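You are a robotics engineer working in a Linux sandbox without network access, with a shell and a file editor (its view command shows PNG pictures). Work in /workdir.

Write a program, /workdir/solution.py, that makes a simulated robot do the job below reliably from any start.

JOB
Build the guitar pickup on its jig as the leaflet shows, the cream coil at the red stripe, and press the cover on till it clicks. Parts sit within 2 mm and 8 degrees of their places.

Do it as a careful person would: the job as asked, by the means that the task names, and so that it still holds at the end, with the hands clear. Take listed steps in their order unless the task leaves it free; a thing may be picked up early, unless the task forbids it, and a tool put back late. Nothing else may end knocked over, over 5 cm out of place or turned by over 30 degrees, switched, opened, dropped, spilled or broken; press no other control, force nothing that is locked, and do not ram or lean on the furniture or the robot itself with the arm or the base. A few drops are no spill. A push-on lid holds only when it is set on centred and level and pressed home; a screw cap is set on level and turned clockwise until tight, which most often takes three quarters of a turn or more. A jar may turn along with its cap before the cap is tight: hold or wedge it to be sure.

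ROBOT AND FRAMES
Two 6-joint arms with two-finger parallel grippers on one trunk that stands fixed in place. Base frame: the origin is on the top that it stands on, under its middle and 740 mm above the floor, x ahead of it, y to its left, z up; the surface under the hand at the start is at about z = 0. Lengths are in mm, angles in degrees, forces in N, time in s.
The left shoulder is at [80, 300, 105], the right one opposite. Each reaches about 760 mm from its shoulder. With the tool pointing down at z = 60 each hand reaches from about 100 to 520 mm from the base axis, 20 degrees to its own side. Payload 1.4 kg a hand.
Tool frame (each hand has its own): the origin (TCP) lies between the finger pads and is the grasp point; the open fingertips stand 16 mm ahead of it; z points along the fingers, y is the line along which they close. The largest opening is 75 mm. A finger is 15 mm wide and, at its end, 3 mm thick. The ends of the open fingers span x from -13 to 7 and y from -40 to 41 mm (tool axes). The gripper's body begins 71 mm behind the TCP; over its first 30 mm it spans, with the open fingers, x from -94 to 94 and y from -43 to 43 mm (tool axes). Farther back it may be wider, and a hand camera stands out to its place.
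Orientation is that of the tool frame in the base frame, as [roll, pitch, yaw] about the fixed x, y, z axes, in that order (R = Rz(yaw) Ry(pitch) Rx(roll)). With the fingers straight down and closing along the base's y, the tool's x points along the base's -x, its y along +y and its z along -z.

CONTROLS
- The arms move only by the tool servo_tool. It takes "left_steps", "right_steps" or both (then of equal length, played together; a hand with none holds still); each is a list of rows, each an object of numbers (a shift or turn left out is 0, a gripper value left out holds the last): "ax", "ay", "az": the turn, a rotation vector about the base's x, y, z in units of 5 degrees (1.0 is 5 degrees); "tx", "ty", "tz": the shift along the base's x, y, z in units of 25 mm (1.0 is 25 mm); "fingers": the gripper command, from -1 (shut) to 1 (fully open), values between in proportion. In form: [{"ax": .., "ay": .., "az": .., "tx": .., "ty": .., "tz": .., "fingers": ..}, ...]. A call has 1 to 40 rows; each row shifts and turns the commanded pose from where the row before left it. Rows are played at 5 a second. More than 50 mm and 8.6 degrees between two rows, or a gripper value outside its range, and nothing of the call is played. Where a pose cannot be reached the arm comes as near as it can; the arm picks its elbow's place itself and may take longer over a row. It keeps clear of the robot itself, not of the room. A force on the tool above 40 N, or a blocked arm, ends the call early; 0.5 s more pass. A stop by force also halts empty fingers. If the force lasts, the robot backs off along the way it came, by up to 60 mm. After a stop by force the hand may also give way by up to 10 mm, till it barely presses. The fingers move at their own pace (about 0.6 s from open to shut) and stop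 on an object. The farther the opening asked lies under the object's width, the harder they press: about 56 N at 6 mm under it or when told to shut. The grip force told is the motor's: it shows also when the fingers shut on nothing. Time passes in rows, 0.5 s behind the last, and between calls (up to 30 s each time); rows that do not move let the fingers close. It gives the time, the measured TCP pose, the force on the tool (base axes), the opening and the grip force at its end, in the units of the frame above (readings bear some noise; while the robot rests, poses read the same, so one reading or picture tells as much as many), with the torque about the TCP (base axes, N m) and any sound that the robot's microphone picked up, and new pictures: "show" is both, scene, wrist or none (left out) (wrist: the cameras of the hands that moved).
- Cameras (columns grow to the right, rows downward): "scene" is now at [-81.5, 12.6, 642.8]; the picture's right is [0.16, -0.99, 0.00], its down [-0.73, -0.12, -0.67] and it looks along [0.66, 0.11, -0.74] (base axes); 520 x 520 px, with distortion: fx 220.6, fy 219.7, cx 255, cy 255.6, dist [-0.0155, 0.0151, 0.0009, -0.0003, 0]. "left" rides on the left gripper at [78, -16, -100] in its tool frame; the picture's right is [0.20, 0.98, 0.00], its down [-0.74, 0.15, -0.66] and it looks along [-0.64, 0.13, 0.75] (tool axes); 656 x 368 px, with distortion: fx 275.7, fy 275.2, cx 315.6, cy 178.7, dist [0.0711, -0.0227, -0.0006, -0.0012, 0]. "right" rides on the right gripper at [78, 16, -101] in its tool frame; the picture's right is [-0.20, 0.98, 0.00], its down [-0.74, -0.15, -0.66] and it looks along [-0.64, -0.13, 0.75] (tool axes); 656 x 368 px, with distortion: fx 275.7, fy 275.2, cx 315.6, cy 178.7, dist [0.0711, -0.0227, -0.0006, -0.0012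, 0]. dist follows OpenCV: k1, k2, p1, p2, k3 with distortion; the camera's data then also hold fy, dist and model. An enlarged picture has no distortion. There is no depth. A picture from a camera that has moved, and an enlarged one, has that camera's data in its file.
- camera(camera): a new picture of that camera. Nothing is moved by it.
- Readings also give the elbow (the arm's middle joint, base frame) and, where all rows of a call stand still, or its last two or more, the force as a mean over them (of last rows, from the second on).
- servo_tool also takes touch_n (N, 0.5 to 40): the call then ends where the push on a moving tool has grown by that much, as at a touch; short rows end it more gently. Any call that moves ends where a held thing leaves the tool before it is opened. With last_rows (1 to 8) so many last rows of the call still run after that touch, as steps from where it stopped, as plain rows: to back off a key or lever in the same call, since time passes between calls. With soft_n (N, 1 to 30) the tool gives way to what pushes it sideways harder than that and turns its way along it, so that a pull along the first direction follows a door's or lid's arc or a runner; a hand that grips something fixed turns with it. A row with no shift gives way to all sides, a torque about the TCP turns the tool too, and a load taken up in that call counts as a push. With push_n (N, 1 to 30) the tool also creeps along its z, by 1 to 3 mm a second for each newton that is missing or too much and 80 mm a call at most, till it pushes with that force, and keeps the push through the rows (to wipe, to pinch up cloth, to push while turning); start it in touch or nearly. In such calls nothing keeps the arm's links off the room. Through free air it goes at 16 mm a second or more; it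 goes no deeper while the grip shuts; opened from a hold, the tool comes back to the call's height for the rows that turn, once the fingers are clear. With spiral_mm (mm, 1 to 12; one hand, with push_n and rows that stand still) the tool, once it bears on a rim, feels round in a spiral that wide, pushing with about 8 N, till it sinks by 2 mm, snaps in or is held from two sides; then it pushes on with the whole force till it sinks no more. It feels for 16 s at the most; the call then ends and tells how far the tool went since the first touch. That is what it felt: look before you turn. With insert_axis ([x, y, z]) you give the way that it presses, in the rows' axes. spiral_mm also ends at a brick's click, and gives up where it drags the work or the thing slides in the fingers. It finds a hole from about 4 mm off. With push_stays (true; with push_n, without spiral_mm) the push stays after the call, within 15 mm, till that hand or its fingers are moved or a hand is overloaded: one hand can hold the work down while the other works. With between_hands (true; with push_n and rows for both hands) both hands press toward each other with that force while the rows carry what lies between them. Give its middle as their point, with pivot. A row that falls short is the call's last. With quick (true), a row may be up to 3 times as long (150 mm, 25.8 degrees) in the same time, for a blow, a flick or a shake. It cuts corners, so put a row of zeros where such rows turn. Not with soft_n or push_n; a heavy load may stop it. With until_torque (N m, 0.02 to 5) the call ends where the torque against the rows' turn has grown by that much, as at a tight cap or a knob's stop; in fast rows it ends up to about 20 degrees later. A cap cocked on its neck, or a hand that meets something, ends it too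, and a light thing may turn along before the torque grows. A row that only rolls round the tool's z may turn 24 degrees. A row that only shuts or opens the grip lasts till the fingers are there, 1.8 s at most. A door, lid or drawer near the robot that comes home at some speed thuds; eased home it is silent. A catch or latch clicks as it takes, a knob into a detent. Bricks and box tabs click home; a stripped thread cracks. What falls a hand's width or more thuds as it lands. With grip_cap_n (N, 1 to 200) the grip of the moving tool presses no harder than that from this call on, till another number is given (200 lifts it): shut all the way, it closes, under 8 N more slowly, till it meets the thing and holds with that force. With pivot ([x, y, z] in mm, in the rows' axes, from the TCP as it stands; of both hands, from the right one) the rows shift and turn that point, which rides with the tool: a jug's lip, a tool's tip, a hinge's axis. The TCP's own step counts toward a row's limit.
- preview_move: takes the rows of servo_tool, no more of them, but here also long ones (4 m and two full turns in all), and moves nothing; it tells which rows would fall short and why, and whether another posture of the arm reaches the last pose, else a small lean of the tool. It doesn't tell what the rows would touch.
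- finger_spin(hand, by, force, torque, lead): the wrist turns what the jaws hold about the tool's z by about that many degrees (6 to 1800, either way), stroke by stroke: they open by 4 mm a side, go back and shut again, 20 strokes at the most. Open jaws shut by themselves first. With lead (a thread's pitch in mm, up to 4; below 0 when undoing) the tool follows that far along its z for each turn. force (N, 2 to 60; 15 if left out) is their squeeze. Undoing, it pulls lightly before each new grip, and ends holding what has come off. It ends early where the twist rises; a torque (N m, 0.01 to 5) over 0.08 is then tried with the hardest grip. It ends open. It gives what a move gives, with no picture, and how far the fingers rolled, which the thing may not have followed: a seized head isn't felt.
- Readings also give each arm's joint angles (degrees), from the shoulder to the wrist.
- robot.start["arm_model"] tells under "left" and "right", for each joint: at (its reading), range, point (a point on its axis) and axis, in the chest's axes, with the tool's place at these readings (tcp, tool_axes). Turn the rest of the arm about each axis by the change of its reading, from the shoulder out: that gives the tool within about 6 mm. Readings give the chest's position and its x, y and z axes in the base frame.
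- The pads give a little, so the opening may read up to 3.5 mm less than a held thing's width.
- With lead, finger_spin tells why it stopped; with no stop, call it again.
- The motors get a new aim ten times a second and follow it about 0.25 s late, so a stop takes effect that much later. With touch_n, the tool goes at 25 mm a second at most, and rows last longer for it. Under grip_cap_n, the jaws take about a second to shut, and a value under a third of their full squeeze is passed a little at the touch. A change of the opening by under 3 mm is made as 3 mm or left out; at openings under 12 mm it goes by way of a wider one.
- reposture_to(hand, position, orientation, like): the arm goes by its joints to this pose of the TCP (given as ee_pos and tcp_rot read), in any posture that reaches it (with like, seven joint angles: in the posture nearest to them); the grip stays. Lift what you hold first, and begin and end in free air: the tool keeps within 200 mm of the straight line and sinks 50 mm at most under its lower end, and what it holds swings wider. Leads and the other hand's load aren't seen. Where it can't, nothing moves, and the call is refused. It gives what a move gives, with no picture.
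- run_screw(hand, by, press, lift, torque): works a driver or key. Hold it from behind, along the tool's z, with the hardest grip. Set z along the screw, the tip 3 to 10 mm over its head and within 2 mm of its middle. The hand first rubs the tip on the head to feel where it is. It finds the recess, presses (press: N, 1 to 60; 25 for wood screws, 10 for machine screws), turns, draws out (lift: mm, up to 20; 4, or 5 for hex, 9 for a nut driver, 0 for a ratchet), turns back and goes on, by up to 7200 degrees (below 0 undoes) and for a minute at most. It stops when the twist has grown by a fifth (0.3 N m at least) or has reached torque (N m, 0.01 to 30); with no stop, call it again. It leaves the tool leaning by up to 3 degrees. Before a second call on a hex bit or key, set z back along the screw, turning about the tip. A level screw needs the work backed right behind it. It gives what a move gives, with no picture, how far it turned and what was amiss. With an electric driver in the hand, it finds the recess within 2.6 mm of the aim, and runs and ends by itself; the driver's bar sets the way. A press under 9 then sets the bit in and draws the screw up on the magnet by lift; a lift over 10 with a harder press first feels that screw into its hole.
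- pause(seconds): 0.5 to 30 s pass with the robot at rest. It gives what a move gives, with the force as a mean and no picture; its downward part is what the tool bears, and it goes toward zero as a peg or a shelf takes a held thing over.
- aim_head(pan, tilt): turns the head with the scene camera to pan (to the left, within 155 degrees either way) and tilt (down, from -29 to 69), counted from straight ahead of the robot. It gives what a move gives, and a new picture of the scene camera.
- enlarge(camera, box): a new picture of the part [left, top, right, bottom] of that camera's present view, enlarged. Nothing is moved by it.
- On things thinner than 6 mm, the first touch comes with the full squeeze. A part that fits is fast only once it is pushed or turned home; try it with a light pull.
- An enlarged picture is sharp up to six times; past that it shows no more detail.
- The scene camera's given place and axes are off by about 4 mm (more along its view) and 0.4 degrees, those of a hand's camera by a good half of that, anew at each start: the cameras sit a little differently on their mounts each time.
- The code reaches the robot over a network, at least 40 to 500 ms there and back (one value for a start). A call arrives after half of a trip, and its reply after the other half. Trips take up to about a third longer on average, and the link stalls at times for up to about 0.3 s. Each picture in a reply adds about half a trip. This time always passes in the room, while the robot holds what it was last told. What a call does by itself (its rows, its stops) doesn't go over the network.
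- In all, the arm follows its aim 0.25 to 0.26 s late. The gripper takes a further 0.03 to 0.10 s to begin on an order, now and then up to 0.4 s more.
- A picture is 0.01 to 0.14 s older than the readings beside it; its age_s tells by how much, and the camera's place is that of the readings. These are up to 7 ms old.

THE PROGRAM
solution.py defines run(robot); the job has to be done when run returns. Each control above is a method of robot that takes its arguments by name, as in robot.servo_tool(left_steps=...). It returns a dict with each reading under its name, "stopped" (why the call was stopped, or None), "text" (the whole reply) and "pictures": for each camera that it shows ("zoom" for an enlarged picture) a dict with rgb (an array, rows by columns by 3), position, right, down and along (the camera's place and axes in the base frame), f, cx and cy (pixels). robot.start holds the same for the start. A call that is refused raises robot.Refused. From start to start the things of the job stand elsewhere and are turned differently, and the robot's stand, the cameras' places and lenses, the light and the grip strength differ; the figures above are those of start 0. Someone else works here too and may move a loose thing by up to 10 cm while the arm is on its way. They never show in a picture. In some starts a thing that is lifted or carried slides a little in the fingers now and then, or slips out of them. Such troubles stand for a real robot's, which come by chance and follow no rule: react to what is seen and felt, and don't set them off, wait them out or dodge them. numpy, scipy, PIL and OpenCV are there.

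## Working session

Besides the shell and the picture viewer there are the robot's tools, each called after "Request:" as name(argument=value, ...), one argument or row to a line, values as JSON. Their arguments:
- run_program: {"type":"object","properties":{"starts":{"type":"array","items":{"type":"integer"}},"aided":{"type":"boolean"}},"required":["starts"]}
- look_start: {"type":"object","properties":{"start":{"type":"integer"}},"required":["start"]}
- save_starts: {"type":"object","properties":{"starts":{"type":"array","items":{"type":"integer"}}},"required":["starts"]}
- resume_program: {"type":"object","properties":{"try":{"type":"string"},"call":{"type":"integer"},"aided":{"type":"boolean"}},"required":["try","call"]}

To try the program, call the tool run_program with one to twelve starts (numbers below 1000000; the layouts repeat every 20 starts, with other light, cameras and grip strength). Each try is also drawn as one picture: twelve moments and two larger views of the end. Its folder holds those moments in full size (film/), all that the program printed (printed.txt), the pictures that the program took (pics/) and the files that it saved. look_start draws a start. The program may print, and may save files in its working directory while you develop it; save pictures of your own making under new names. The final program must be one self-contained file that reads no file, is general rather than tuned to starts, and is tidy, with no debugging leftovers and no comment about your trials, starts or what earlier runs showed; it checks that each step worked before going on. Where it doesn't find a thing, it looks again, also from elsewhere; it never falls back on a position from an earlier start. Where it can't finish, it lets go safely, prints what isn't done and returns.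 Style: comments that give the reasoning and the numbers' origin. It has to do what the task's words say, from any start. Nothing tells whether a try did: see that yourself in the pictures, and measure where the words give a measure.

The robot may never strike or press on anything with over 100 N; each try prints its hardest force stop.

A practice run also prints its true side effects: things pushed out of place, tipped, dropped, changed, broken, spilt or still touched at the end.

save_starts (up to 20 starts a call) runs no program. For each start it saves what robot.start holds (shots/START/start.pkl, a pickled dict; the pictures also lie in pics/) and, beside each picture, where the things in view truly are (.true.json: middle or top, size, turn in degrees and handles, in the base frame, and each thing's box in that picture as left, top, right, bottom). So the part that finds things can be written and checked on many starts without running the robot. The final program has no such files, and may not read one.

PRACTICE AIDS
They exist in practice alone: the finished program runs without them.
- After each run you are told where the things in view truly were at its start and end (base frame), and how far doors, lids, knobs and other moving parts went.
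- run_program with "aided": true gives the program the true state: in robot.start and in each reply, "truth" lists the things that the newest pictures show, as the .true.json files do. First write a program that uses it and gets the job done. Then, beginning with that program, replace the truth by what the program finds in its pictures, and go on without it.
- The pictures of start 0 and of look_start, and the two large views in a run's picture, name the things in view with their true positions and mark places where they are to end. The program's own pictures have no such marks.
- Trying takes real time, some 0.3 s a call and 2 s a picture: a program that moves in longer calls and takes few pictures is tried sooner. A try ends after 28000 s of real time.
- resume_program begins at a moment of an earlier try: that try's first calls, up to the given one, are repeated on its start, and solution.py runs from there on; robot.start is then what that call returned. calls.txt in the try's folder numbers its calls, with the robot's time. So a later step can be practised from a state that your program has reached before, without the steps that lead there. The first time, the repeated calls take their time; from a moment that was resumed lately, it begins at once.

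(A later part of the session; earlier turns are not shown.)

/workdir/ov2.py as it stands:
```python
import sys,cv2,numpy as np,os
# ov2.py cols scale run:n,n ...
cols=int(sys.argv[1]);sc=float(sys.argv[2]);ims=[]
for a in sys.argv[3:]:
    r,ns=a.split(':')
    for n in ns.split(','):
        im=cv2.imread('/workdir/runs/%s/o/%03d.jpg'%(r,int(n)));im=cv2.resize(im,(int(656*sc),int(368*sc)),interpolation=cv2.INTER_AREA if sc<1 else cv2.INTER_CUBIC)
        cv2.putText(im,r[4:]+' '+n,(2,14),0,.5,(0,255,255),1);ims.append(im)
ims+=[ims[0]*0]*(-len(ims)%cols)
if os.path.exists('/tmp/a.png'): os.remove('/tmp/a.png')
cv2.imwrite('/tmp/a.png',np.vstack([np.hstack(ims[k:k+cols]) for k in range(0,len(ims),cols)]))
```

```bash
cd /workdir; cat ev.sh lg.sh; ./lg.sh 031_start19 'snap|held' | awk '/== 15 .* try 0/,/== 15 .* try 1/' | cut -c1-190 | head -120
```

```text
#!/bin/bash
# events of a run
./lg.sh $1 '^   \(nudge\|error\|look\|held\|bias\|slid\)\|snap\|^  \(link\|closed\|found\)\|^fixtures\|^ *locate' | cut -c1-${2:-170}
#!/bin/bash
# lg.sh run [grep -v pattern]
cat /workdir/runs/$1/log.txt | grep -v "${2:-zzzz}" | sed 's/np.float64//g; s/  */ /g; s/\[ /[/g; s/ \]/]/g; s/0\.\([] ]\)/0\1/g' | awk '/^ snap/{printf " #%s",$2;next}{printf "\n%s",$0}'; echo
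== 15 gold pole try 0 call 513 t 889.5 cpu 94
grip pole [347.21 -236.74 21.] [0 0 1.] True right cost 0.0 4.76 11.76 tool [-0.26 0.97 -0 0 0 -1.]
 look 0 dbias [0.41 0.3 -0.32 -0.03 -0.42 0.79] jig 0.76/108 pole_board 0.70/116 coil_board 0.79/26 bobbin 0.76/224 cover 0.94/156 sd [0.33 0.18 0.29]
 bias right [14. 5. 106. 56. 92. 4.] [-0.98 2.81 -2.36 3.26 -2.35 -5.37] #236
 look 280 dbias [-0.14 0.34 -0.13 -0.03 -0.19 -0.05] jig 0.46/48 pole_board 0.64/75 sd [0.48 0.25 0.35] #237
 revised True [1.06 0.12 0.01 -0.05 0.04 1.16] [('gold', (0.69), np.float32(1.22))] #238
 error [1.6 -3.65 -0.45 -0.68 2.19] h 47.1 miss 4.55
 nudge [0 5.69 0 -0.15 0.72 -2.12] got [0.01 5.88 0.39 -0.27 0.85 -2.14]
 error [1.17 0.67 0.32 -0.29 0.04] h 16.4 miss 1.50
 look 280 dbias [0.11 0.29 -0.47 0.14 0.03 -0.07] jig 0.52/27 pole_board 0.73/64 pole 0.84/71 sd [0.38 0.19 0.33] #239
 error [-0.24 0.25 0.58 -0.23 -0.16] h 16.8 miss 0.39
 nudge [0 0.68 0 0 0 0] got [0.04 0.51 -0.04 0.03 -0 0.06]
 error [-0.22 0 0.58 -0.26 -0.15] h 14.5 miss 0.25
 look 280 dbias [-0.05 0.22 -0.27 0.19 -0.07 -0.24] jig 0.49/23 pole_board 0.81/64 pole 0.86/71 sd [0.38 0.18 0.31] #240
 error [-0.64 0.18 0.62 -0.3 -0.36] h 14.2 miss 0.76
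 nudge [0 2.89 0 0 0 0] got [0.12 2.78 0 0.04 0.04 0.05]
 look 280 dbias [-0.1 0.12 -0.2 0.12 -0.05 -0.15] jig 0.45/18 pole_board 0.84/56 pole 0.82/71 sd [0.41 0.15 0.34] #241
 error [-0.7 0.03 0.56 -0.34 -0.49] h 0.7 miss 0.29
 closed 3.4 4.76
 look 200 dbias [0.01 0.16 -0.17 0.16 -0.03 -0.03] pole_board 0.78/31 pole 0.76/32 sd [0.51 0.16 0.48] #242
 link [0.81 0.26 0.82 0.45 -0.37 0.5] 0.76
 held [0.02 0.01 0.03 0.24 -0.28 0.01] 0.68 34
 look 0 dbias [-0 -1.48 1.64 -0.69 0.66 -0.3] jig 0.84/169 pole_board 0.43/75 coil_board 0.84/368 bobbin 0.84/172 baseplate 0.68/96 bobbin 0.83/278 sd [0.21 0.15 0.18]
 bias right [36. 8. 99. 63. 93. 8.] [-1.15 2.46 -1.96 3.13 -2. -6.21] #243
 error [0.83 4.7 -0.21 1.99 -0] h 38.7 miss 12.56
 nudge [0 4.65 -2.74 1.95 -0.95 0.16] got [0.02 4.59 -2.55 2.07 -0.92 -0.01]
 error [1.15 0.99 0.01 0.06 -0] h 26.9 miss 3.98
 nudge [0 1.06 0 -0.31 0 0] got [0.02 1.19 0.04 -0.23 -0.05 0.04]
 error [0.57 0.21 -0.17 0.24 -0] h 20.7 miss 1.60
 held [0.03 -0.03 0.02 0.24 0.1 -0] 0.75 33
 look 200 dbias [-0.14 -0.07 -0.12 0.07 0.07 -0.02] jig 0.82/115 bobbin 0.77/157 baseplate 0.69/79 sd [0.2 0.18 0.15] #244
 error [0.22 0.92 0.14 -0.1 0] h 21.4 miss 2.50
 nudge [0 0 0 -0.15 -0.19 0] got [0.06 -0.03 -0.11 -0.02 -0.08 -0.03]
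 error [0.06 0.09 0.04 -0.1 0] h 22.0 miss 0.28
 held [0.01 -0.01 0.02 0.42 0.16 0] 0.7 33
 look 200 dbias [-0.03 0.05 -0.02 0.03 0.03 0.04] jig 0.81/119 bobbin 0.78/156 baseplate 0.71/83 sd [0.21 0.18 0.14] #245
 error [0.13 0.51 0.25 -0.03 0] h 21.5 miss 1.39
 nudge [0 0 0 -0.08 -0.1 0] got [-0.17 0.01 -0.01 -0.26 -0.18 -0.1]
 error [-1.16 0.07 -0.06 0.12 -0] h 21.3 miss 3.05
 held [0.02 -0 0.03 0.47 0.08 0] 0.72 33
 look 200 dbias [0.09 -0.01 -0.02 -0 0.01 -0.02] jig 0.82/118 bobbin 0.77/160 baseplate 0.68/77 sd [0.21 0.18 0.14] #246
 error [-0.73 -0.39 -0.03 0.26 -0] h 21.3 miss 2.19
 nudge [0 0 0 0.17 0 0] got [0.05 0.08 -0.13 0.12 0.05 0]
 error [-0.69 -0.5 0.07 0.2 0] h 21.5 miss 2.25
 held [0.01 0.01 0.02 0.27 0.02 0] 0.72 33
 look 200 dbias [-0.05 -0.01 0.01 -0.03 -0.01 -0] jig 0.82/117 bobbin 0.81/156 baseplate 0.67/76 sd [0.21 0.18 0.14] #247
 error [-0.73 -0.44 -0.2 0.21 -0] h 21.4 miss 2.24
 nudge [0 0 0 0.17 0 0] got [0.06 0.04 -0.08 0.17 -0.02 -0.03]
 error [-0.15 -0.51 -0.12 0.06 -0] h 21.6 miss 1.40
 held [0.01 0.04 0.03 0.62 0.21 0] 0.77 33
 look 200 dbias [-0.09 -0 0.03 0 0.03 0.01] jig 0.80/115 bobbin 0.79/155 baseplate 0.70/78 sd [0.22 0.19 0.14] #248
 error [-0.42 -0.16 0.27 0.15 0] h 21.4 miss 1.17
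 nudge [0 0 0 0.09 0 0] got [-0.06 -0.03 0.03 0.15 -0.03 -0.05]
 error [0.12 0.54 0.35 -0.02 0] h 21.6 miss 1.46
 held [0 0.01 0.02 0.48 0.05 0] 0.69 33
 look 200 dbias [0.02 0.02 -0.03 0.01 -0 0.01] jig 0.82/116 bobbin 0.78/157 baseplate 0.72/77 sd [0.22 0.18 0.14] #249
 error [-0 0.1 0.17 0.07 0] h 21.6 miss 0.26
 nudge [0 1.89 0 0 0 0] got [-0.09 0.79 -0.15 0.08 -0.04 -0.02]
 nudge [0 1.22 0 0 0 0] got [0.05 0.58 -0.67 0.59 0.02 -0.05]
 nudge [0 1.21 0 0 0 0] got [-0.08 0.1 -0.03 0.02 -0.01 0.02]
 nudge [0 1.13 0 0 0 0] got [-0.03 0.33 -0.36 0.33 -0.05 -0.03]
 nudge [0 1.11 0 0 0 0] got [0.02 0.09 -0.06 0.07 -0.01 0.02]
 nudge [0 1.08 0 0 0 0] got [-0.01 0.32 -0.33 0.32 0.05 -0]
 held [-0.03 0.06 0 0.11 -0.2 0] 0.73 33
 look 200 dbias [0.12 -0.21 -0.09 0.17 0.07 0.09] jig 0.83/118 bobbin 0.74/151 baseplate 0.72/73 sd [0.22 0.19 0.16] #250
 error [0.64 0.45 0.94 -1.62 0.01] h 18.9 miss 1.88
NOT IN
 nudge [0 -0.62 0 0 0 0] got [-0.09 -0.66 0.48 -0.42 -0.01 -0.05]
 error [-0.12 0.5 0.27 -0.68 0] h 20.2 miss 1.35
 held [-0.03 0.05 -0 0.16 -0.17 0] 0.72 33
 look 200 dbias [0.06 0.13 0.04 -0.05 0.01 0.02] jig 0.80/119 bobbin 0.80/150 baseplate 0.73/83 sd [0.22 0.19 0.15] #251
 error [0.3 0.19 0.37 -0.65 0] h 19.4 miss 0.92
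 nudge [0 -0.42 0 0 0 0] got [-0.03 -0.74 0.48 -0.5 0.01 -0.06]
 error [0.02 0.25 0.12 -0.28 0] h 20.9 miss 0.66
 held [-0.02 0.04 -0 0.23 -0.13 0] 0.7 33
 look 200 dbias [0.02 0.06 -0 0.02 -0.03 -0] jig 0.83/116 bobbin 0.81/149 baseplate 0.72/81 sd [0.22 0.18 0.14] #252
 error [-0.02 0.13 0.21 -0.3 0] h 20.6 miss 0.34
 nudge [0 1.68 0 0 0 0] got [0.1 0.78 -0.38 0.31 -0.02 -0.04]
 nudge [0 1.21 0 0 0 0] got [0.04 0.1 -0.02 0.02 -0.01 0.04]
 nudge [0 1.14 0 0 0 0] got [-0.06 0.2 -0.21 0.22 0.07 0.04]
 nudge [0 1.12 0 0 0 0] got [0.02 0.21 -0.27 0.25 -0.03 -0.08]
 nudge [0 1.15 0 0 0 0] got [-0.1 0.37 -0.4 0.43 -0.06 0]
 nudge [0 1.14 0 0 0 0] got [0.03 0.18 -0.15 0.16 -0.03 0.03]
 held [-0.11 0.11 -0.05 0.27 -0.43 0] 0.67 32
 look 200 dbias [-0.01 -0.16 -0.08 0.07 0.17 0.09] jig 0.82/115 bobbin 0.76/150 baseplate 0.68/66 sd [0.23 0.19 0.16] #253
 error [0.58 0.58 1.34 -1.67 0.01] h 19.0 miss 2.14
NOT IN
 nudge [0 -0.6 0 0 0 0] got [-0.03 -1.14 1.06 -0.93 0.04 -0.02]
 error [0.06 0.63 0.47 -0.34 0] h 20.2 miss 1.65
 held [-0.1 0.08 -0.05 0.23 -0.48 0] 0.67 33
 look 200 dbias [0.04 0.11 0.04 -0.04 -0.03 0.01] jig 0.81/118 bobbin 0.81/148 baseplate 0.71/81 sd [0.22 0.19 0.15] #254
 error [0.17 0.28 0.37 -0.24 0] h 19.4 miss 0.87
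 nudge [0 -0.43 0 0 0 0] got [0.07 -0.16 0.03 -0.24 0.04 0.02]
 error [-0.54 -0.5 0.24 0.01 0] h 19.8 miss 1.94
 held [-0.08 0.09 -0.03 0.25 -0.25 0] 0.7 32
 look 200 dbias [-0.07 0.06 0.02 0 -0.02 -0.01] jig 0.82/115 bobbin 0.88/147 baseplate 0.69/74 sd [0.22 0.18 0.14] #255
 error [-0.66 -0.24 0.32 -0.18 0] h 19.3 miss 1.85
 nudge [0 -0.44 0 0 0 0] got [0.03 -0.39 0.22 -0.15 -0.01 0.05]
 error [-0.3 -0.23 0.25 -0.1 0] h 20.3 miss 1.00
 held [-0.08 0.1 -0.03 0.22 -0.23 0] 0.7 32
 look 200 dbias [-0.09 0.05 -0.03 -0.02 -0.05 -0.08] jig 0.82/114 bobbin 0.84/150 baseplate 0.68/78 sd [0.22 0.18 0.14] #256
 error [-0.68 -0.17 0.2 -0.14 0] h 20.0 miss 1.85
 nudge [0 0 0 0.13 -0.07 0] got [0.06 -0.05 0.08 0.14 -0.05 -0.01]
 error [0.46 0.04 0.27 -0.32 0] h 20.1 miss 1.22
 held [-0.09 0.09 -0.04 0.22 -0.5 0] 0.78 32
 look 200 dbias [-0.08 0.03 -0.02 -0.05 -0.02 -0.02] jig 0.82/115 bobbin 0.84/147 baseplate 0.72/76 sd [0.21 0.18 0.14] #257
 error [-0.12 -0.04 0.08 -0.11 0] h 20.0 miss 0.34
 nudge [0 1.57 0 0 0 0] got [-0.18 0.25 0.16 -0.14 -0.03 -0.06]
 nudge [0 1.18 0 0 0 0] got [0.01 0.22 -0.21 0.19 -0.03 0.01]
 nudge [0 1.14 0 0 0 0] got [0.02 0.09 -0.08 0.09 -0.01 0.02]
 nudge [0 1.13 0 0 0 0] got [0.09 0.42 -0.51 0.5 0.04 -0]
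 nudge [0 1.16 0 0 0 0] got [-0.12 0.18 -0.12 0.13 -0.03 -0.02]
 nudge [0 1.08 0 0 0 0] got [0.04 0.39 -0.39 0.3 -0.05 -0.06]
 held [-0.09 0.06 -0.05 0.18 -0.56 0] 0.57 33
 slid? [-0.52 0.11 0.43 0.38 -0.86 0.02] 0.76 32
 look 200 dbias [0.13 -0.24 -0.04 0.14 0.1 0.11] jig 0.82/118 bobbin 0.76/150 baseplate 0.74/67 sd [0.22 0.19 0.16] #258
 error [0.8 0.63 1.08 -1.57 0.01] h 19.0 miss 1.90
NOT IN
 nudge [0 -0.61 0 0 0 0] got [0.01 -0.8 0.64 -0.52 0.07 -0.02]
TROUBLE the part does not go in call 573
```

```bash
cd /workdir; cat dev/src/c_view.py
```

```text
# ---------------------------------------------------------------- pictures

class View(Body):
    """A picture without distortion. Its pose is the camera's: x right, y down, z ahead."""

    def __init__(self, picture):
        self.f, self.c = picture["f"], np.array([picture["cx"], picture["cy"]], float)
        rgb = np.ascontiguousarray(picture["rgb"], np.uint8)
        if picture.get("dist") is not None:
            K = np.array([[self.f, 0, self.c[0]], [0, picture["fy"], self.c[1]], [0, 0, 1]])
            square = K.copy()
            square[1, 1] = self.f
            maps = cv2.initUndistortRectifyMap(K, np.asarray(picture["dist"], float), None, square,
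                                               rgb.shape[1::-1], cv2.CV_32FC1)
            rgb = cv2.remap(rgb, *maps, cv2.INTER_CUBIC, borderMode=cv2.BORDER_REPLICATE)
        self.rgb = rgb
        self.size = np.array(rgb.shape[1::-1])
        self.foreign = np.zeros(rgb.shape[:2], np.uint8)   # pixels known to show no part
        self.image = cv2.GaussianBlur(rgb.astype(np.float32), (0, 0), 0.7)
        axes = np.array([picture["right"], picture["down"], picture["along"]], float).T
        self.told = pose(Rotation.from_matrix(axes).as_matrix(), picture["position"])
        super().__init__(self.told)

    def pixel(self, X):
        Y = carry(inv(self.T), X)
        return self.c + self.f * Y[..., :2] / np.maximum(Y[..., 2:], 1.0)

    def ray(self, uv):
        d = (np.asarray(uv, float) - self.c) / self.f
        return np.concatenate([d, np.ones_like(d[..., :1])], -1) @ self.T[:3, :3].T

    def on_level(self, uv, z):
        d = self.ray(uv)
        return self.T[:3, 3] + d * ((z - self.T[2, 3]) / d[..., 2])[..., None]

    def holds(self, uv, border=3):
        return np.all((uv >= border) & (uv < self.size - border), axis=-1)

    def sees(self, X, border=3):
        return self.holds(self.pixel(X), border) & ((X - self.p) @ self.T[:3, 2] > 30)

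    def scale(self, X):
        """Pixels to the millimetre at that place."""
        return self.f / max(1.0, (X - self.T[:3, 3]) @ self.T[:3, 2])

    def shows(self, body):
        """Whether any of the body may lie in the picture."""
        depth = (body.p - self.p) @ self.T[:3, 2]
        r = 1.5 * body.shape.radius
        return depth > -r and (depth < r or self.holds(self.pixel(body.p), -r * self.f / (depth - r / 2)))

    def box(self, X, least):
        """A box of the picture's own shape round these points, at least that wide."""
        uv = np.array([[0, 0], self.size]) if X is None else self.pixel(X).clip(0, self.size)
        share = min(1.0, max(least / self.size[0], *((np.ptp(uv, axis=0) + 8) / self.size)))
        corner = ((uv.min(0) + uv.max(0) - share * self.size) / 2).clip(0, (1 - share) * self.size)
        return [int(v) for v in np.r_[corner, corner + share * self.size]]

    def colours(self, uv, image=None):
        uv = np.asarray(uv, np.float32)
        flat = uv.reshape(-1, 2)
        pad = np.zeros((-len(flat) % 512, 2), np.float32)
        out = cv2.remap(self.image if image is None else image, np.r_[flat, pad].reshape(-1, 512, 2), None,
                        cv2.INTER_LINEAR, borderMode=cv2.BORDER_REPLICATE)
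        return out.reshape(len(flat) + len(pad), -1)[:len(flat)].reshape(uv.shape[:-1] + (-1,))

    def cover(self, bodies, shrink=1):
        """Which pixels these bodies take up."""
        mask = np.zeros(np.round(self.size[::-1] / shrink).astype(int), np.uint8)
        for body in bodies:
            for _, _, corners in body.shape.solids:
                uv = ((self.pixel(carry(body.T, corners)) + 0.5) / shrink - 0.5).clip(-9999, 9999)
                cv2.fillConvexPoly(mask, cv2.convexHull(np.round(uv).astype(np.int32)), 1)
        return mask

    def maps(self, shrink, blind=()):
        """Twelve maps from 0 to 1: how clearly an edge crosses each of eight directions, and the four
        colours. Where the blind bodies hide the view they tell nothing either way."""
        small = cv2.resize(self.image, None, fx=1 / shrink, fy=1 / shrink, interpolation=cv2.INTER_AREA)
        light = cv2.GaussianBlur(small, (0, 0), 1.5).mean(2) + DARK
        gx, gy = (cv2.Sobel(small, cv2.CV_32F, k, 1 - k) / 8 for k in (1, 0))
        xx, xy, yy = (cv2.GaussianBlur((a * b).mean(2), (0, 0), 0.6) / light ** 2
                      for a, b in ((gx, gx), (gx, gy), (gy, gy)))
        out = []
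        for a in np.arange(8) * np.pi / 8:
            across = float(np.cos(2 * a)) * (xx - yy) + float(2 * np.sin(2 * a)) * xy
            out.append(np.maximum(across, 0) / (xx + yy + CLEAR_EDGE ** 2))
        out = np.array(out + colour_shares(small), np.float32)
        out[:, cv2.dilate(self.cover(blind, shrink), np.ones((3, 3))) > 0] = UNSEEN
        return out


def tints(rgb):
    """(redness, yellowness): log ratios of red to green and of green to blue, which shadows leave alone."""
    c = np.log(rgb + 4.0)
    return c[..., 0] - c[..., 1], c[..., 1] - c[..., 2]


def colour_shares(rgb):
    """Grey has the tints (0.08, 0.07), wood (0.3, 0.45), the mats (-0.45, 0.3), the stripe (1.1, 0.15);
    the cameras' casts shift them by 0.06."""
    a, b = tints(rgb)
    green, red = soft(-a, 0.08, 0.25), soft(a - b, 0.3, 0.55)
    wood = soft(b, 0.2, 0.33) * (1 - green) * (1 - red)
    return [1 - wood - green - red, wood, green, red]


UNSEEN = 0.4         # a map's value where it sees nothing: between a miss and a match
DARK = 30.0          # grey levels added to the brightness that contrast is divided by: shadows are grainy
FAINT_EDGE = 0.008   # contrast per pixel that the grain alone seldom reaches
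CLEAR_EDGE = 0.025   # contrast per pixel from which an edge counts in full


def seen_rows(view, body, screens=(), most=500, border=3):
    """The rows of the body's edge points that the view can show; screens are (body, margin) of what
    may stand in the way."""
    shape, T, E = body.shape, body.T, body.shape.edges
    eye = carry(inv(T), view.p)
    ray = unit(eye - E[:, :3])
    a, b = (ray * E[:, 6:9]).sum(1), (ray * E[:, 9:12]).sum(1)
    rows = np.flatnonzero(np.where(E[:, 13] > 0, a * b < 0, np.maximum(a, b) > 0.1))
    X = carry(T, E[rows, :3])
    rows = rows[view.sees(X, border)]
    if len(rows) > most:
        rows = rows[np.linspace(0, len(rows) - 1, most).astype(int)]
    rows = rows[~shape.hides(eye, E[rows, :3], -0.08)]
    X = carry(T, E[rows, :3])
    keep = ~hidden(view, X, [screen for screen in screens if screen[0] is not body])
    return rows[keep]


def hidden(view, X, screens):
    out = np.zeros(len(X), bool)
    for body, margin in screens if len(X) else ():
        back = inv(body.T)
        out |= body.shape.hides(carry(back, view.p), carry(back, X), margin)
    return out


def projected(view, body, rows):
    """Pixels of these edge points, and their edges' normals in the picture."""
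    T, E = body.T, body.shape.edges[rows]
    X = carry(T, E[:, :3])
    uv = view.pixel(X)
    return uv, unit(view.pixel(X + 0.2 * E[:, 3:6] @ T[:3, :3].T) - uv)[:, ::-1] * [1, -1]


def seen_edges(view, body, screens=(), most=500):
    rows = seen_rows(view, body, screens, most)
    return rows, *projected(view, body, rows)


def edges_near(view, uv, normal, reach):
    """The three best edges within reach pixels along each normal: (distances, clearness 0 to 1)."""
    s = np.arange(-np.ceil(reach) - 2, np.ceil(reach) + 2.1)
    side = normal[:, ::-1] * [1, -1]
    P = uv[:, None, None] + s[None, :, None, None] * normal[:, None, None] \
        + np.array([-1.3, 0, 1.3])[None, None, :, None] * side[:, None, None]
    line = view.colours(P).mean(2)
    slope = norm(line[:, 2:] - line[:, :-2]) / (2 * 3 ** 0.5)
    lo, mid, hi = slope[:, :-2], slope[:, 1:-1], slope[:, 2:]
    contrast = mid / (line[:, 2:-2].mean(2) + DARK)
    clear = np.where((mid >= lo) & (mid > hi) & (contrast > FAINT_EDGE),
                     contrast ** 2 / (contrast ** 2 + CLEAR_EDGE ** 2), 0)
    where = s[2:-2] + 0.5 * (lo - hi) / np.minimum(lo - 2 * mid + hi, -1e-6)
    best = np.argsort(-clear * np.exp(-0.5 * (s[2:-2] / reach) ** 2), axis=1)[:, :3]
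    return np.take_along_axis(where, best, 1), np.take_along_axis(clear, best, 1)


def seen_patches(view, body, screens, border=3):
    P = body.shape.patches
    X = carry(body.T, P[:, :3])
    keep = view.sees(X, border)
    keep[keep] = ~hidden(view, X[keep], [(body, -0.08)] + [screen for screen in screens if screen[0] is not body])
    return X[keep], P[keep, 3].astype(int)


def way_of(normal):
    """The edge map that shows edges with these normals."""
    return np.round(np.arctan2(normal[:, 1], normal[:, 0]) / (np.pi / 8)).astype(int) % 8


def template(view, bodies, screens, most=150, border=3):
    """What the bodies should look like: (points, the map that each should be high in, weights)."""
    parts = [(np.zeros((0, 3)), np.zeros(0, int), np.zeros(0))]
    for body in bodies:
        rows = seen_rows(view, body, screens, most, border)
        way = way_of(projected(view, body, rows)[1])
        parts.append((carry(body.T, body.shape.edges[rows, :3]), way, body.shape.edges[rows, 12]))
        X, colour = seen_patches(view, body, screens, border)
        parts.append((X, colour, np.ones(len(X))))
    return [np.concatenate(part) for part in zip(*parts)]


def share_in_sight(view, body, screens):
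    return template(view, [body], screens, 200)[2].sum() / (template(view, [body], (), 200)[2].sum() + 1e-6)


def shift_scores(maps, uv, which, weight, reach, shrink):
    """How well (0 to 1) a template fits the maps at each shift up to reach pixels."""
    r = int(np.ceil(reach / shrink))
    total = np.zeros((2 * r + 1, 2 * r + 1), np.float32)
    for k, (u, v), w in zip(which, np.round((uv + 0.5) / shrink - 0.5).astype(int), weight.tolist()):
        patch = maps[k, max(v - r, 0):max(v + r + 1, 0), max(u - r, 0):max(u + r + 1, 0)]
        total[max(r - v, 0):, max(r - u, 0):][:patch.shape[0], :patch.shape[1]] += w * (patch - UNSEEN)
    return UNSEEN + total / max(weight.sum(), 1e-6)


def peaks(scores, most, least=0.0):
    """(score, column, row) of the highest local maxima."""
    v, u = np.nonzero((scores >= cv2.dilate(scores, np.ones((5, 5)))) & (scores > least))
    return [(float(scores[v[k], u[k]]), u[k], v[k]) for k in np.argsort(-scores[v, u])[:most]]


def spread(shift, tilt, yaw=None, height=None):
    """Covariance of a nudge from its standard deviations."""
    return np.diag(np.square([shift, shift, shift if height is None else height,
                              tilt, tilt, tilt if yaw is None else yaw])).astype(float)


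class Fit:
    """Fits the poses of the free bodies to the pictures' edges by Gauss-Newton, and moves them there.

    free gives each body's covariance about the pose that it has in priors, or else has now; it may
    hold a view's carrier. sights are (view, body, screens), and reaches the search widths in pixels,
    one for each round. share and count then tell, for each body, what part of its visible edge the
    pictures confirm and how much is visible; cov has the free bodies' new covariances."""

    def __init__(self, free, sights, reaches=(6, 4, 2.5, 2), priors=None):
        self.share, self.count, self.cov = defaultdict(float), defaultdict(float), dict(free)
        self.slot = {body: slice(6 * k, 6 * k + 6) for k, body in enumerate(free)}
        priors = {body: body.T for body in free} | (priors or {})
        stiff = block_diag(*(np.linalg.inv(cov) for cov in free.values()))
        if not sights:
            return
        for k, reach in enumerate(reaches):
            if k % 3 == 0:
                seen = [seen_rows(*sight) for sight in sights]
            terms = [self._terms(view, body, rows, reach) for (view, body, _), rows in zip(sights, seen)]
            slope, where, clear, weight, shared = (np.concatenate(part) for part in zip(*terms))
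            if not len(slope):
                return
            first = np.flatnonzero(shared)
            away = np.concatenate([offset(body.T, priors[body]) for body in free])
            d = np.zeros(len(away))
            for width in (0.7 * reach, 0.5 * reach, 0.35 * reach, 0.35 * reach):
                miss = where - (slope @ d)[:, None]
                liking = clear / (1 + (miss / max(width, 0.6)) ** 2) ** 2
                pick = liking.argmax(1)[:, None]
                miss, liking = (np.take_along_axis(x, pick, 1)[:, 0] for x in (miss, liking))
                w = weight * liking / max(1.2, width) ** 2
                # The points of one straight edge share an error, which more points do not average out.
                A = np.c_[slope, miss]
                sums = np.add.reduceat(A * w[:, None], first)
                N = (A.T * w) @ A - (sums.T / (np.add.reduceat(w, first) + shared[first] ** -2)) @ sums
                H = N[:-1, :-1] + stiff
                d += np.linalg.solve(H, N[:-1, -1] - stiff @ (away + d))
            for body, slot in self.slot.items():
                body.T = nudged(body.T, d[slot])
        cov = np.linalg.inv(H)
        self.cov = {body: cov[slot, slot] for body, slot in self.slot.items()}
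        for (_, body, _), (slope, where, clear, weight, _) in zip(sights, terms):
            hit = np.minimum(1, 2 * clear) * np.exp(-0.5 * ((where - (slope @ d)[:, None]) / 0.8) ** 2)
            self.share[body] += weight @ hit.max(1)
            self.count[body] += weight.sum()
        for body, count in self.count.items():
            self.share[body] /= max(count, 1.0)

    def _terms(self, view, body, rows, reach):
        """Per edge point: how the nudges move it across its edge, the edges near it, its weight and,
        at each edge's first point, the edge's own error in pixels (0.08 mm, more for a vague edge)."""
        slope, E = np.zeros((len(rows), 6 * len(self.slot))), body.shape.edges[rows]
        if not len(rows):
            return slope, np.zeros((0, 3)), np.zeros((0, 3)), np.zeros(0), np.zeros(0)
        uv, normal = projected(view, body, rows)
        X = carry(body.T, E[:, :3])
        Y = carry(inv(view.T), X)
        g = np.c_[normal, -(normal * Y[:, :2]).sum(1) / Y[:, 2]] * (view.f / Y[:, 2:]) @ view.T[:3, :3].T
        for mover, sign in ((body, 1), (view, -1), (view.carrier, -1)):
            if mover in self.slot:
                slope[:, self.slot[mover]] = sign * np.c_[g, np.radians(cross(X - mover.p, g))]
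        shared = np.hypot(0.2, 0.08 / E[:, 12].clip(0.25, 1) * view.f / Y[:, 2]) * (np.diff(E[:, 14], prepend=-1) != 0)
        return slope, *edges_near(view, uv, normal, reach), E[:, 12], shared


def guesses(view, mover, cov, bodies, screens):
    """Poses of the mover, within cov of the present one, at which the bodies roughly fit the picture.

    A crowd of poses improves by differential evolution, on finer and finer maps."""
    prior, sign, root = mover.T, 1 if mover in bodies else -1, np.linalg.cholesky(cov)
    # What rides with the camera stays in place in the picture, and so is masked there.
    blind = [body for body, _ in screens if view.carrier is body.carrier is not None and body not in bodies]
    screens = [screen for screen in screens if screen[0] not in blind]
    rng = np.random.default_rng(0)
    crowd = np.zeros((1, 6))

    def pixels(Z, X):
        d, back = sign * Z @ root.T, view.T[:3, :3].T
        R = back @ Rotation.from_rotvec(d[:, 3:], degrees=True).as_matrix()
        shift = ((d[:, :3] + prior[:3, 3] - view.p) @ back.T) if sign > 0 else \
            (R @ d[:, :3, None])[..., 0] + back @ (prior[:3, 3] - view.p)
        Y = R.astype(np.float32) @ (X - prior[:3, 3]).T.astype(np.float32) + shift[..., None].astype(np.float32)
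        return Y[:, :2] * (view.f / np.maximum(Y[:, 2:], 10)) + view.c[:, None].astype(np.float32)

    X = template(view, bodies, screens, 20)[0]
    reach = 2.5 * np.median(pixels(rng.normal(0, 1.3, (40, 6)), X).std(0).max(0)) if len(X) > 5 else 0
    if reach < 5:
        return [prior]
    X, which, weight = template(view, bodies, screens, 150, -0.6 * min(reach, 60))
    some = rng.permutation(len(X))[:400]
    X, which, weight = X[some], which[some], (weight[some] / weight[some].sum()).astype(np.float32)
    for shrink in [k for k in (8, 4) if k < reach / 3] + [2]:
        maps = np.pad(view.maps(shrink, blind), ((0, 0), (1, 1), (1, 1)), constant_values=UNSEEN)

        def score(Z):
            u, v = ((pixels(Z, X) + 0.5) / shrink + 1).astype(np.int32).transpose(1, 0, 2)
            found = maps[which, v.clip(0, maps.shape[1] - 1), u.clip(0, maps.shape[2] - 1)]
            return found @ weight - 0.002 * np.square(Z).sum(1)

        crowd = np.r_[crowd[:70], rng.normal(0, 1, (1200, 6)) * rng.uniform(0.5, 1.6, (1200, 1))]
        value = score(crowd)
        order = np.argsort(-value)[:120]
        crowd, value = crowd[order], value[order]
        for _ in range(10):
            a, b, c = rng.integers(len(crowd), size=(3, len(crowd)))
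            leaders = crowd[np.argsort(-value)[a // 4]]
            step = rng.uniform(0.2, 0.8, (len(crowd), 1))
            new = crowd + step * (crowd[b] - crowd[c] + (leaders - crowd) * (a % 2)[:, None])
            new_value = score(new)
            crowd, value = np.where((new_value > value)[:, None], new, crowd), np.maximum(new_value, value)
    order = np.argsort(-value)[:40]
    uv, out = pixels(crowd[order], X), []
    for k in range(len(order)):
        if value[order[k]] > value.max() - 0.05 and all(np.abs(uv[k] - uv[j]).mean() > 3 for j in out):
            out.append(k)
    return [nudged(prior, root @ crowd[order[k]]) for k in out[:3]] + [prior] * (sign > 0)


def agreement(view, bodies, screens, fit):
    """How much (0 to 1) of the fitted bodies' edges and colours the picture confirms."""
    hits, count = sum(fit.share[b] * fit.count[b] for b in bodies), sum(fit.count[b] for b in bodies)
    for body in bodies:
        X, colour = seen_patches(view, body, screens)
        if len(X):
            hits += np.array(colour_shares(view.colours(view.pixel(X))))[colour - GREY, np.arange(len(X))].sum()
            count += len(X)
    return hits / max(count, 10)


def seek(view, mover, cov, bodies, screens, others=None):
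    """Like Fit for one view, but from as far off as cov allows.

    The mover is the camera, its carrier or the one body; others are further free bodies."""
    priors, sights = {mover: mover.T}, [(view, body, screens) for body in bodies]
    starts, tried = guesses(view, mover, cov, bodies, screens), []
    for mover.T in starts if len(starts) > 1 else ():
        fit = Fit({mover: cov}, sights, (9, 6, 4, 2.5), priors)
        tried.append((agreement(view, bodies, screens, fit), mover.T))
    mover.T = max(tried, key=lambda t: t[0])[1] if tried else starts[0]
    return Fit({mover: cov} | (others or {}), sights, (4, 2.5, 2) if tried else (8, 5, 3.5, 2.5, 2, 2), priors)
```

```bash
cd /workdir; python3 ov2.py 2 1.0 031_start19:249,250,253,258; ./lg.sh 031_start19 'snap|held' | awk '/== 15 .* try 1/,/== 16 .* try 0/' | grep -v '^ nudge\|^ held' | cut -c1-170 | head -60
```

```text
== 15 gold pole try 1 call 573 t 978.0 cpu 101
ASIDE [220 -120 9.3] [0 0 1.]
 look 0 dbias [-0.8 0.04 1.27 -0.8 -0.46 -0.78] jig 0.81/181 pole_board 0.59/117 coil_board 0.79/277 baseplate 0.67/103 bobbin 0.77/240 bobbin 0.84/120 sd [0.24 0.19 0.25
 bias right [49. -11. 120 53. 92. 7.] [-2.04 2.3 -1.01 2.66 -2.14 -6.77] #259
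 error [-15.67 -11.23 -4.04 4.05 0] h 67.1 miss 9.64
 error [1.18 1.82 -1.44 0.05 0] h 20.0 miss 1.08
 error [0.64 0.75 -1.72 0.29 0] h 11.8 miss 0.58
 look 0 dbias [-0.09 -0.17 -0.16 0.02 0.34 -0.02] jig 0.76/123 pole_board 0.70/129 coil_board 0.86/127 baseplate 0.75/77 bobbin 0.74/142 bobbin 0.89/84 sd [0.19 0.16 0.2]
 bias right [49. 2. 120 52. 90 7.] [-2.13 2.13 -1.17 2.68 -1.81 -6.79] #260
 error [-1.2 0.79 -1.73 0.75 0] h 13.1 miss 0.72
fixtures jig 0.82/209 pole_board 0.92/447 coil_board 0.82/364 [0 0 -2.68 -0.13 0.02 0]
FIXTURE MOVED [2.41 0.14 0 -0 -0 0.06]
MAP co 0.81 pog0.79 pog0.62 pog0.59 pos0.38 pos0.38 #261
 look 0 dbias [1.07 0.2 -0.85 0.51 -0.03 0.8] jig 0.83/180 pole_board 0.92/82 coil_board 0.85/222 bobbin 0.82/169 baseplate 0.78/75 bobbin 0.83/271 sd [0.2 0.14 0.16]
 bias right [38. 14. 94. 68. 91. 7.] [-1.06 2.32 -2.02 3.19 -1.84 -5.99] #262
 look 200 dbias [-0.03 0.03 -0.06 0.08 -0.03 -0.04] jig 0.79/179 coil_board 0.79/44 bobbin 0.74/161 baseplate 0.58/93 sd [0.24 0.19 0.19] #263
 locate [-0.01 -0 -0.09 0.01 -0.05 0] 0.59
 locate [-0.1 -0.04 0.74 0.11 -0.32 0] 0.5
 locate [0.03 0 5.52 -0.01 0.12 -0] 0.25
 locate [0 0 7.54 -0 0.01 -0] 0.26
 locate [0.03 -0.01 10.44 0.03 0.09 -0] 0.28
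 locate [-0.03 -0.01 11.91 0.02 -0.1 0] 0.25 #264
 PLACED [-0.01 -0 -0.09 0.01 -0.05 0] 0.59
 filling 1.00 0.32 0.06
 locate [-0.02 0.02 -0.1 -0.08 -0.06 -0] 0.63
 locate [-0.01 0.01 2.34 -0.04 -0.04 0] 0.3
 locate [0.01 0.03 5.29 -0.07 0.05 0] 0.28
 locate [0.01 0.01 7.66 -0 0.03 0] 0.27
 locate [0.02 0.01 10.4 0.01 0.07 0] 0.26
 locate [-0.05 0.02 11.8 0 -0.13 0] 0.2 #265
 PLACED [-0.02 0.02 -0.1 -0.08 -0.06 -0] 0.63
 filling 0.98 0.43 0.06
 locate [-0 0 -0 0 -0.02 0] 0.55
 locate [-0.09 -0.01 1.03 0.04 -0.28 0.01] 0.47
 locate [0.01 -0.01 5.21 0.02 0.06 -0] 0.33
 locate [-0.02 0 7.19 -0.01 -0.07 0] 0.31
 locate [0.02 0.02 10.42 -0.06 0.07 -0] 0.3
 locate [-0.04 0.01 11.81 -0.01 -0.12 0] 0.27 #266
 PLACED [-0 0 -0 0 -0.02 0] 0.55
 filling 0.97 0.62 0.10
grip pole [222.36 -120.27 9.] [-0 0 1.] True right cost 0.0 4.76 11.76 tool [-0.71 0.71 -0 0 0 -1.]
 look 0 dbias [-0.97 -0.09 1.09 -0.72 -0.36 -0.77] jig 0.78/183 pole_board 0.89/132 coil_board 0.80/258 baseplate 0.72/99 bobbin 0.76/185 bobbin 0.87/96 sd [0.19 0.18 0.2
 bias right [48. -9. 120 52. 92. 8.] [-2.06 2.27 -0.98 2.55 -2.23 -6.8] #267
 look 280 dbias [-0.07 -0.04 0.03 0.05 -0.05 -0.07] jig 0.73/244 coil_board 0.78/23 sd [0.26 0.22 0.27] #268
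 revised True [-0.26 0.33 0.02 -0.06 0.06 -0.86] [('gold', (0.76), np.float32(1.12))] #269
 error [-12.46 -7.2 -3.3 2.44 -0.72] h 57.7 miss 15.99
 error [0.93 1.86 -1.74 -0.9 -0.67] h 21.0 miss 2.33
 error [-0.89 -0.75 -2.24 -0.14 0.21] h 14.6 miss 1.30
 look 280 dbias [-0.24 0.08 -0.3 0.13 0.19 -0.12] jig 0.62/165 coil_board 0.59/3 pole 0.76/70 sd [0.36 0.21 0.32] #270
 error [-2.4 -0.76 -2.06 0.04 0.31] h 15.7 miss 2.80
 error [-0.05 0.54 -1.81 -0.53 0.24] h 15.7 miss 0.76
 look 280 dbias [-0.07 0.07 -0.1 0.12 -0.05 -0.12] jig 0.69/159 coil_board 0.59/4 pole 0.76/70 sd [0.37 0.22 0.33] #271
 error [-0.2 0.55 -1.78 -0.55 0.19] h 16.0 miss 0.74
 look 280 dbias [-0.04 0.1 -0.2 0.13 -0.02 -0.04] jig 0.63/111 pole 0.86/70 sd [0.41 0.23 0.38] #272
 error [0.49 1.07 -1.58 -0.64 0.18] h 0.0 miss 0.47
 closed 3.4 4.76
 look 200 dbias [-0.02 0.03 -0 -0 -0.03 -0.02] jig 0.48/40 pole 0.88/24 sd [0.44 0.32 0.46] #273
 link [-1. -0.02 -0.09 -0.01 0.9 -0.15] 0.88
 slid? [-0.21 0.05 0.43 0.07 -1.31 -0] 0.7 24
 look 0 dbias [1.31 -0.16 -0.26 0 0.15 0.95] jig 0.85/170 pole_board 0.92/87 coil_board 0.85/371 bobbin 0.81/168 baseplate 0.76/80 bobbin 0.81/277 sd [0.18 0.14 0.14]
```

View /tmp/a.png

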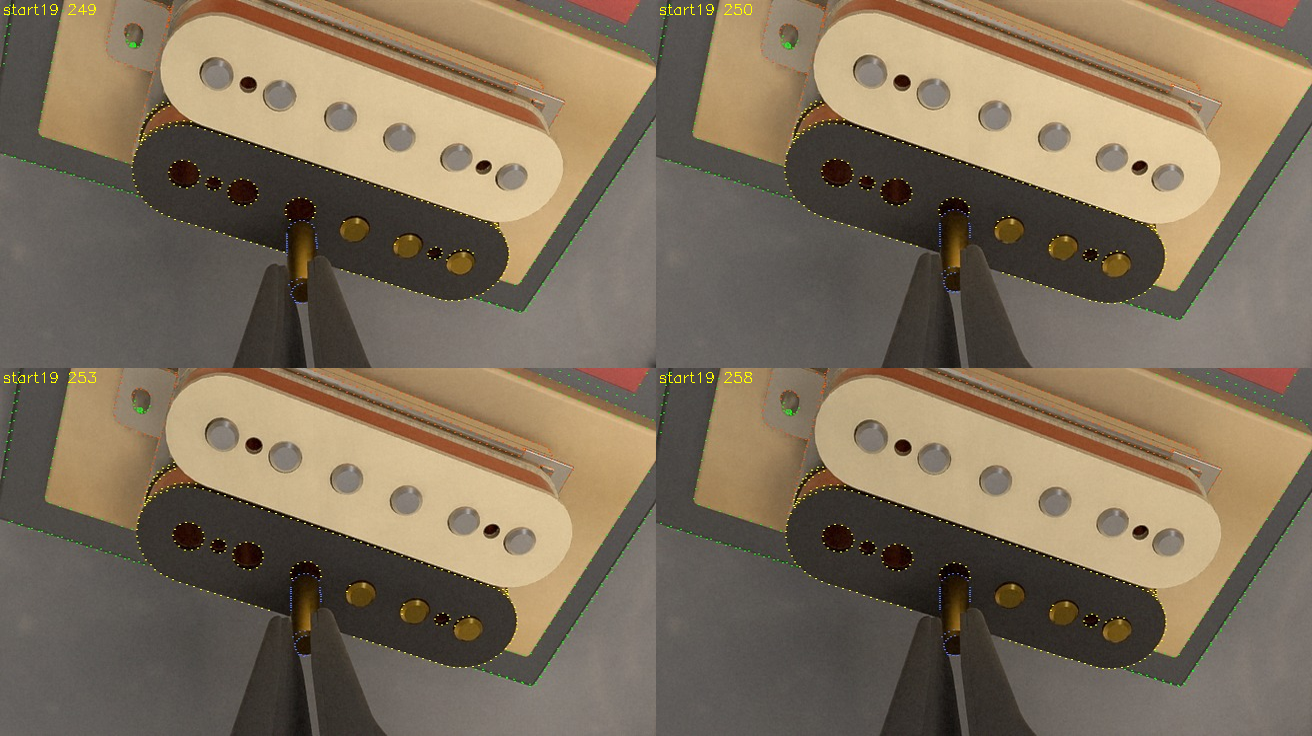

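```bash
cd /workdir; python3 - <<'E'
import re,glob
import numpy as np
for f in sorted(glob.glob('runs/03[01]_start*/log.txt')):
    out=[];seat=''
    for l in open(f):
        m=re.match(r'== (\d+) .* try (\d+)',l)
        if m: seat=m.group(1)+'.'+m.group(2)
        if 'FIXTURE' in l: out.append('\n   '+seat+' '+l.strip())
        if l.startswith('   look 0 '):
            d={k:(float(a),int(b)) for k,a,b in re.findall(r'(jig|pole_board|coil_board) ([\d.]+)/(\d+)',l)}
            for k,(a,b) in d.items():
                if b>50 and a<.62: out.append('%s:%s%.2f/%d'%(seat,k[0],a,b))
    print(f[5:16],' '.join(out))
E
./lg.sh 031_start19 'snap|held' | grep '^==\|^ look 0\|^grip\|STOP\|TROUB' | sed 's/dbias \[[^]]*\]//; s/sd .*//' | cut -c1-130 | awk '/== 9 /,/== 15 .* try 1/'
```

```text
030_start1/ 0.0:j0.59/197 4.1:j0.57/124 5.0:p0.59/263 11.1:j0.61/182 17.0:j0.59/188 17.0:p0.37/55
030_start16 
030_start19 6.0:j0.51/194 
   16.1 FIXTURE MOVED [ 1.45 -0.09  0.    0.   -0.    0.49]
030_start2/ 
030_start3/ 5.5:j0.60/185 5.5:j0.59/188 5.5:j0.39/70 5.6:j0.59/192 5.7:j0.60/189 5.10:j0.59/183 5.10:j0.36/172 5.10:c0.46/286
030_start8/ 4.1:j0.60/120 4.1:j0.59/120
031_start10 4.0:p0.55/346 
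   11.2 FIXTURE MOVED [ 1.44 -0.18  0.   -0.   -0.    0.54]
031_start16 3.2:j0.59/97 3.3:j0.60/144 3.3:j0.56/223
031_start17 5.3:j0.60/185
031_start19 0.0:j0.59/236 5.0:j0.53/227 5.0:c0.61/203 5.0:j0.46/56 5.0:j0.59/59 5.0:p0.60/364 5.0:p0.60/373 5.0:p0.60/373 8.0:p0.54/53 9.0:j0.50/151 9.0:p0.51/147 10.0:j0.44/154 10.0:p0.53/393 10.0:p0.45/115 11.0:p0.41/150 13.0:p0.46/60 14.0:p0.45/67 15.0:p0.43/75 15.1:p0.59/117 
   15.1 FIXTURE MOVED [ 2.41  0.14  0.   -0.   -0.    0.06]
031_start2/ 5.1:j0.45/165 9.1:j0.46/133 10.4:j0.59/159 10.4:j0.61/161 10.5:j0.54/143 10.6:j0.54/144 10.8:j0.59/155 10.9:j0.56/143 10.9:j0.59/187 10.9:j0.54/122 10.10:j0.54/143 10.12:j0.57/150 10.13:j0.54/144 10.15:j0.55/148 10.15:j0.61/195
031_start3/ 5.12:j0.61/184 5.18:j0.61/184
== 9 silver pole try 0 call 346 t 609.6 cpu 66
grip pole [226.61 -326.54 21.] [-0 -0 1.] True right cost 0.0 4.76 11.76 tool [0.26 0.97 -0 -0 -0 -1.]
 look 0  jig 0.50/151 pole_board 0.94/400 cover 0.99/10 
 look 0  jig 0.80/180 pole_board 0.51/147 coil_board 0.84/367 bobbin 0.82/301 baseplate 0.72/104 bobbin 0.83/178 
== 10 silver pole try 0 call 375 t 660.4 cpu 73
grip pole [215.1 -402.51 9.] [-0 -0 1.] True right cost 0.6 4.76 11.76 tool [-0.26 0.97 0 0.13 0.04 -0.99]
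 look 0  jig 0.44/154 pole_board 0.53/393 cover 0.83/135 
 look 0  jig 0.82/198 pole_board 0.45/115 coil_board 0.85/370 bobbin 0.76/295 baseplate 0.68/115 bobbin 0.88/158 
== 11 silver pole try 0 call 400 t 708.6 cpu 77
grip pole [375.89 -241.29 21.] [-0 -0 1.] True right cost 0.0 4.76 11.76 tool [-0.26 0.97 0 -0 -0 -1.]
 look 0  pole_board 0.95/87 coil_board 0.17/1 
 look 0  jig 0.80/179 pole_board 0.41/150 coil_board 0.84/369 bobbin 0.79/291 baseplate 0.74/103 bobbin 0.80/175 
== 12 gold pole try 0 call 432 t 758.5 cpu 82
grip pole [365.3 -301.34 21.01] [-0 -0 1.] True right cost 0.0 4.76 11.76 tool [-0 1. -0 -0 -0 -1.]
 look 0  pole_board 0.98/110 cover 0.96/311 
 look 0  jig 0.80/145 pole_board 0.41/32 coil_board 0.86/361 bobbin 0.85/186 baseplate 0.75/44 bobbin 0.86/259 
== 13 gold pole try 0 call 457 t 799.7 cpu 86
grip pole [377.92 -270.49 21.01] [-0 0 1.] True right cost 0.0 4.76 11.76 tool [-0 1. -0 -0 0 -1.]
 look 0  pole_board 0.98/104 cover 0.95/244 
 look 0  jig 0.87/151 pole_board 0.46/60 coil_board 0.86/371 bobbin 0.86/179 baseplate 0.75/70 bobbin 0.83/271 
== 14 gold pole try 0 call 479 t 836.9 cpu 90
grip pole [395.41 -241.2 9.] [-0 -0 1.] True right cost 0.0 4.76 11.76 tool [-0.26 0.97 0 -0 -0 -1.]
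 look 0  pole_board 0.97/83 
 look 0  jig 0.86/155 pole_board 0.45/67 coil_board 0.84/367 bobbin 0.86/175 baseplate 0.76/70 bobbin 0.82/272 
== 15 gold pole try 0 call 513 t 889.5 cpu 94
grip pole [347.21 -236.74 21.] [0 0 1.] True right cost 0.0 4.76 11.76 tool [-0.26 0.97 -0 0 0 -1.]
 look 0  jig 0.76/108 pole_board 0.70/116 coil_board 0.79/26 bobbin 0.76/224 cover 0.94/156 
 look 0  jig 0.84/169 pole_board 0.43/75 coil_board 0.84/368 bobbin 0.84/172 baseplate 0.68/96 bobbin 0.83/278 
TROUBLE the part does not go in call 573
== 15 gold pole try 1 call 573 t 978.0 cpu 101
```

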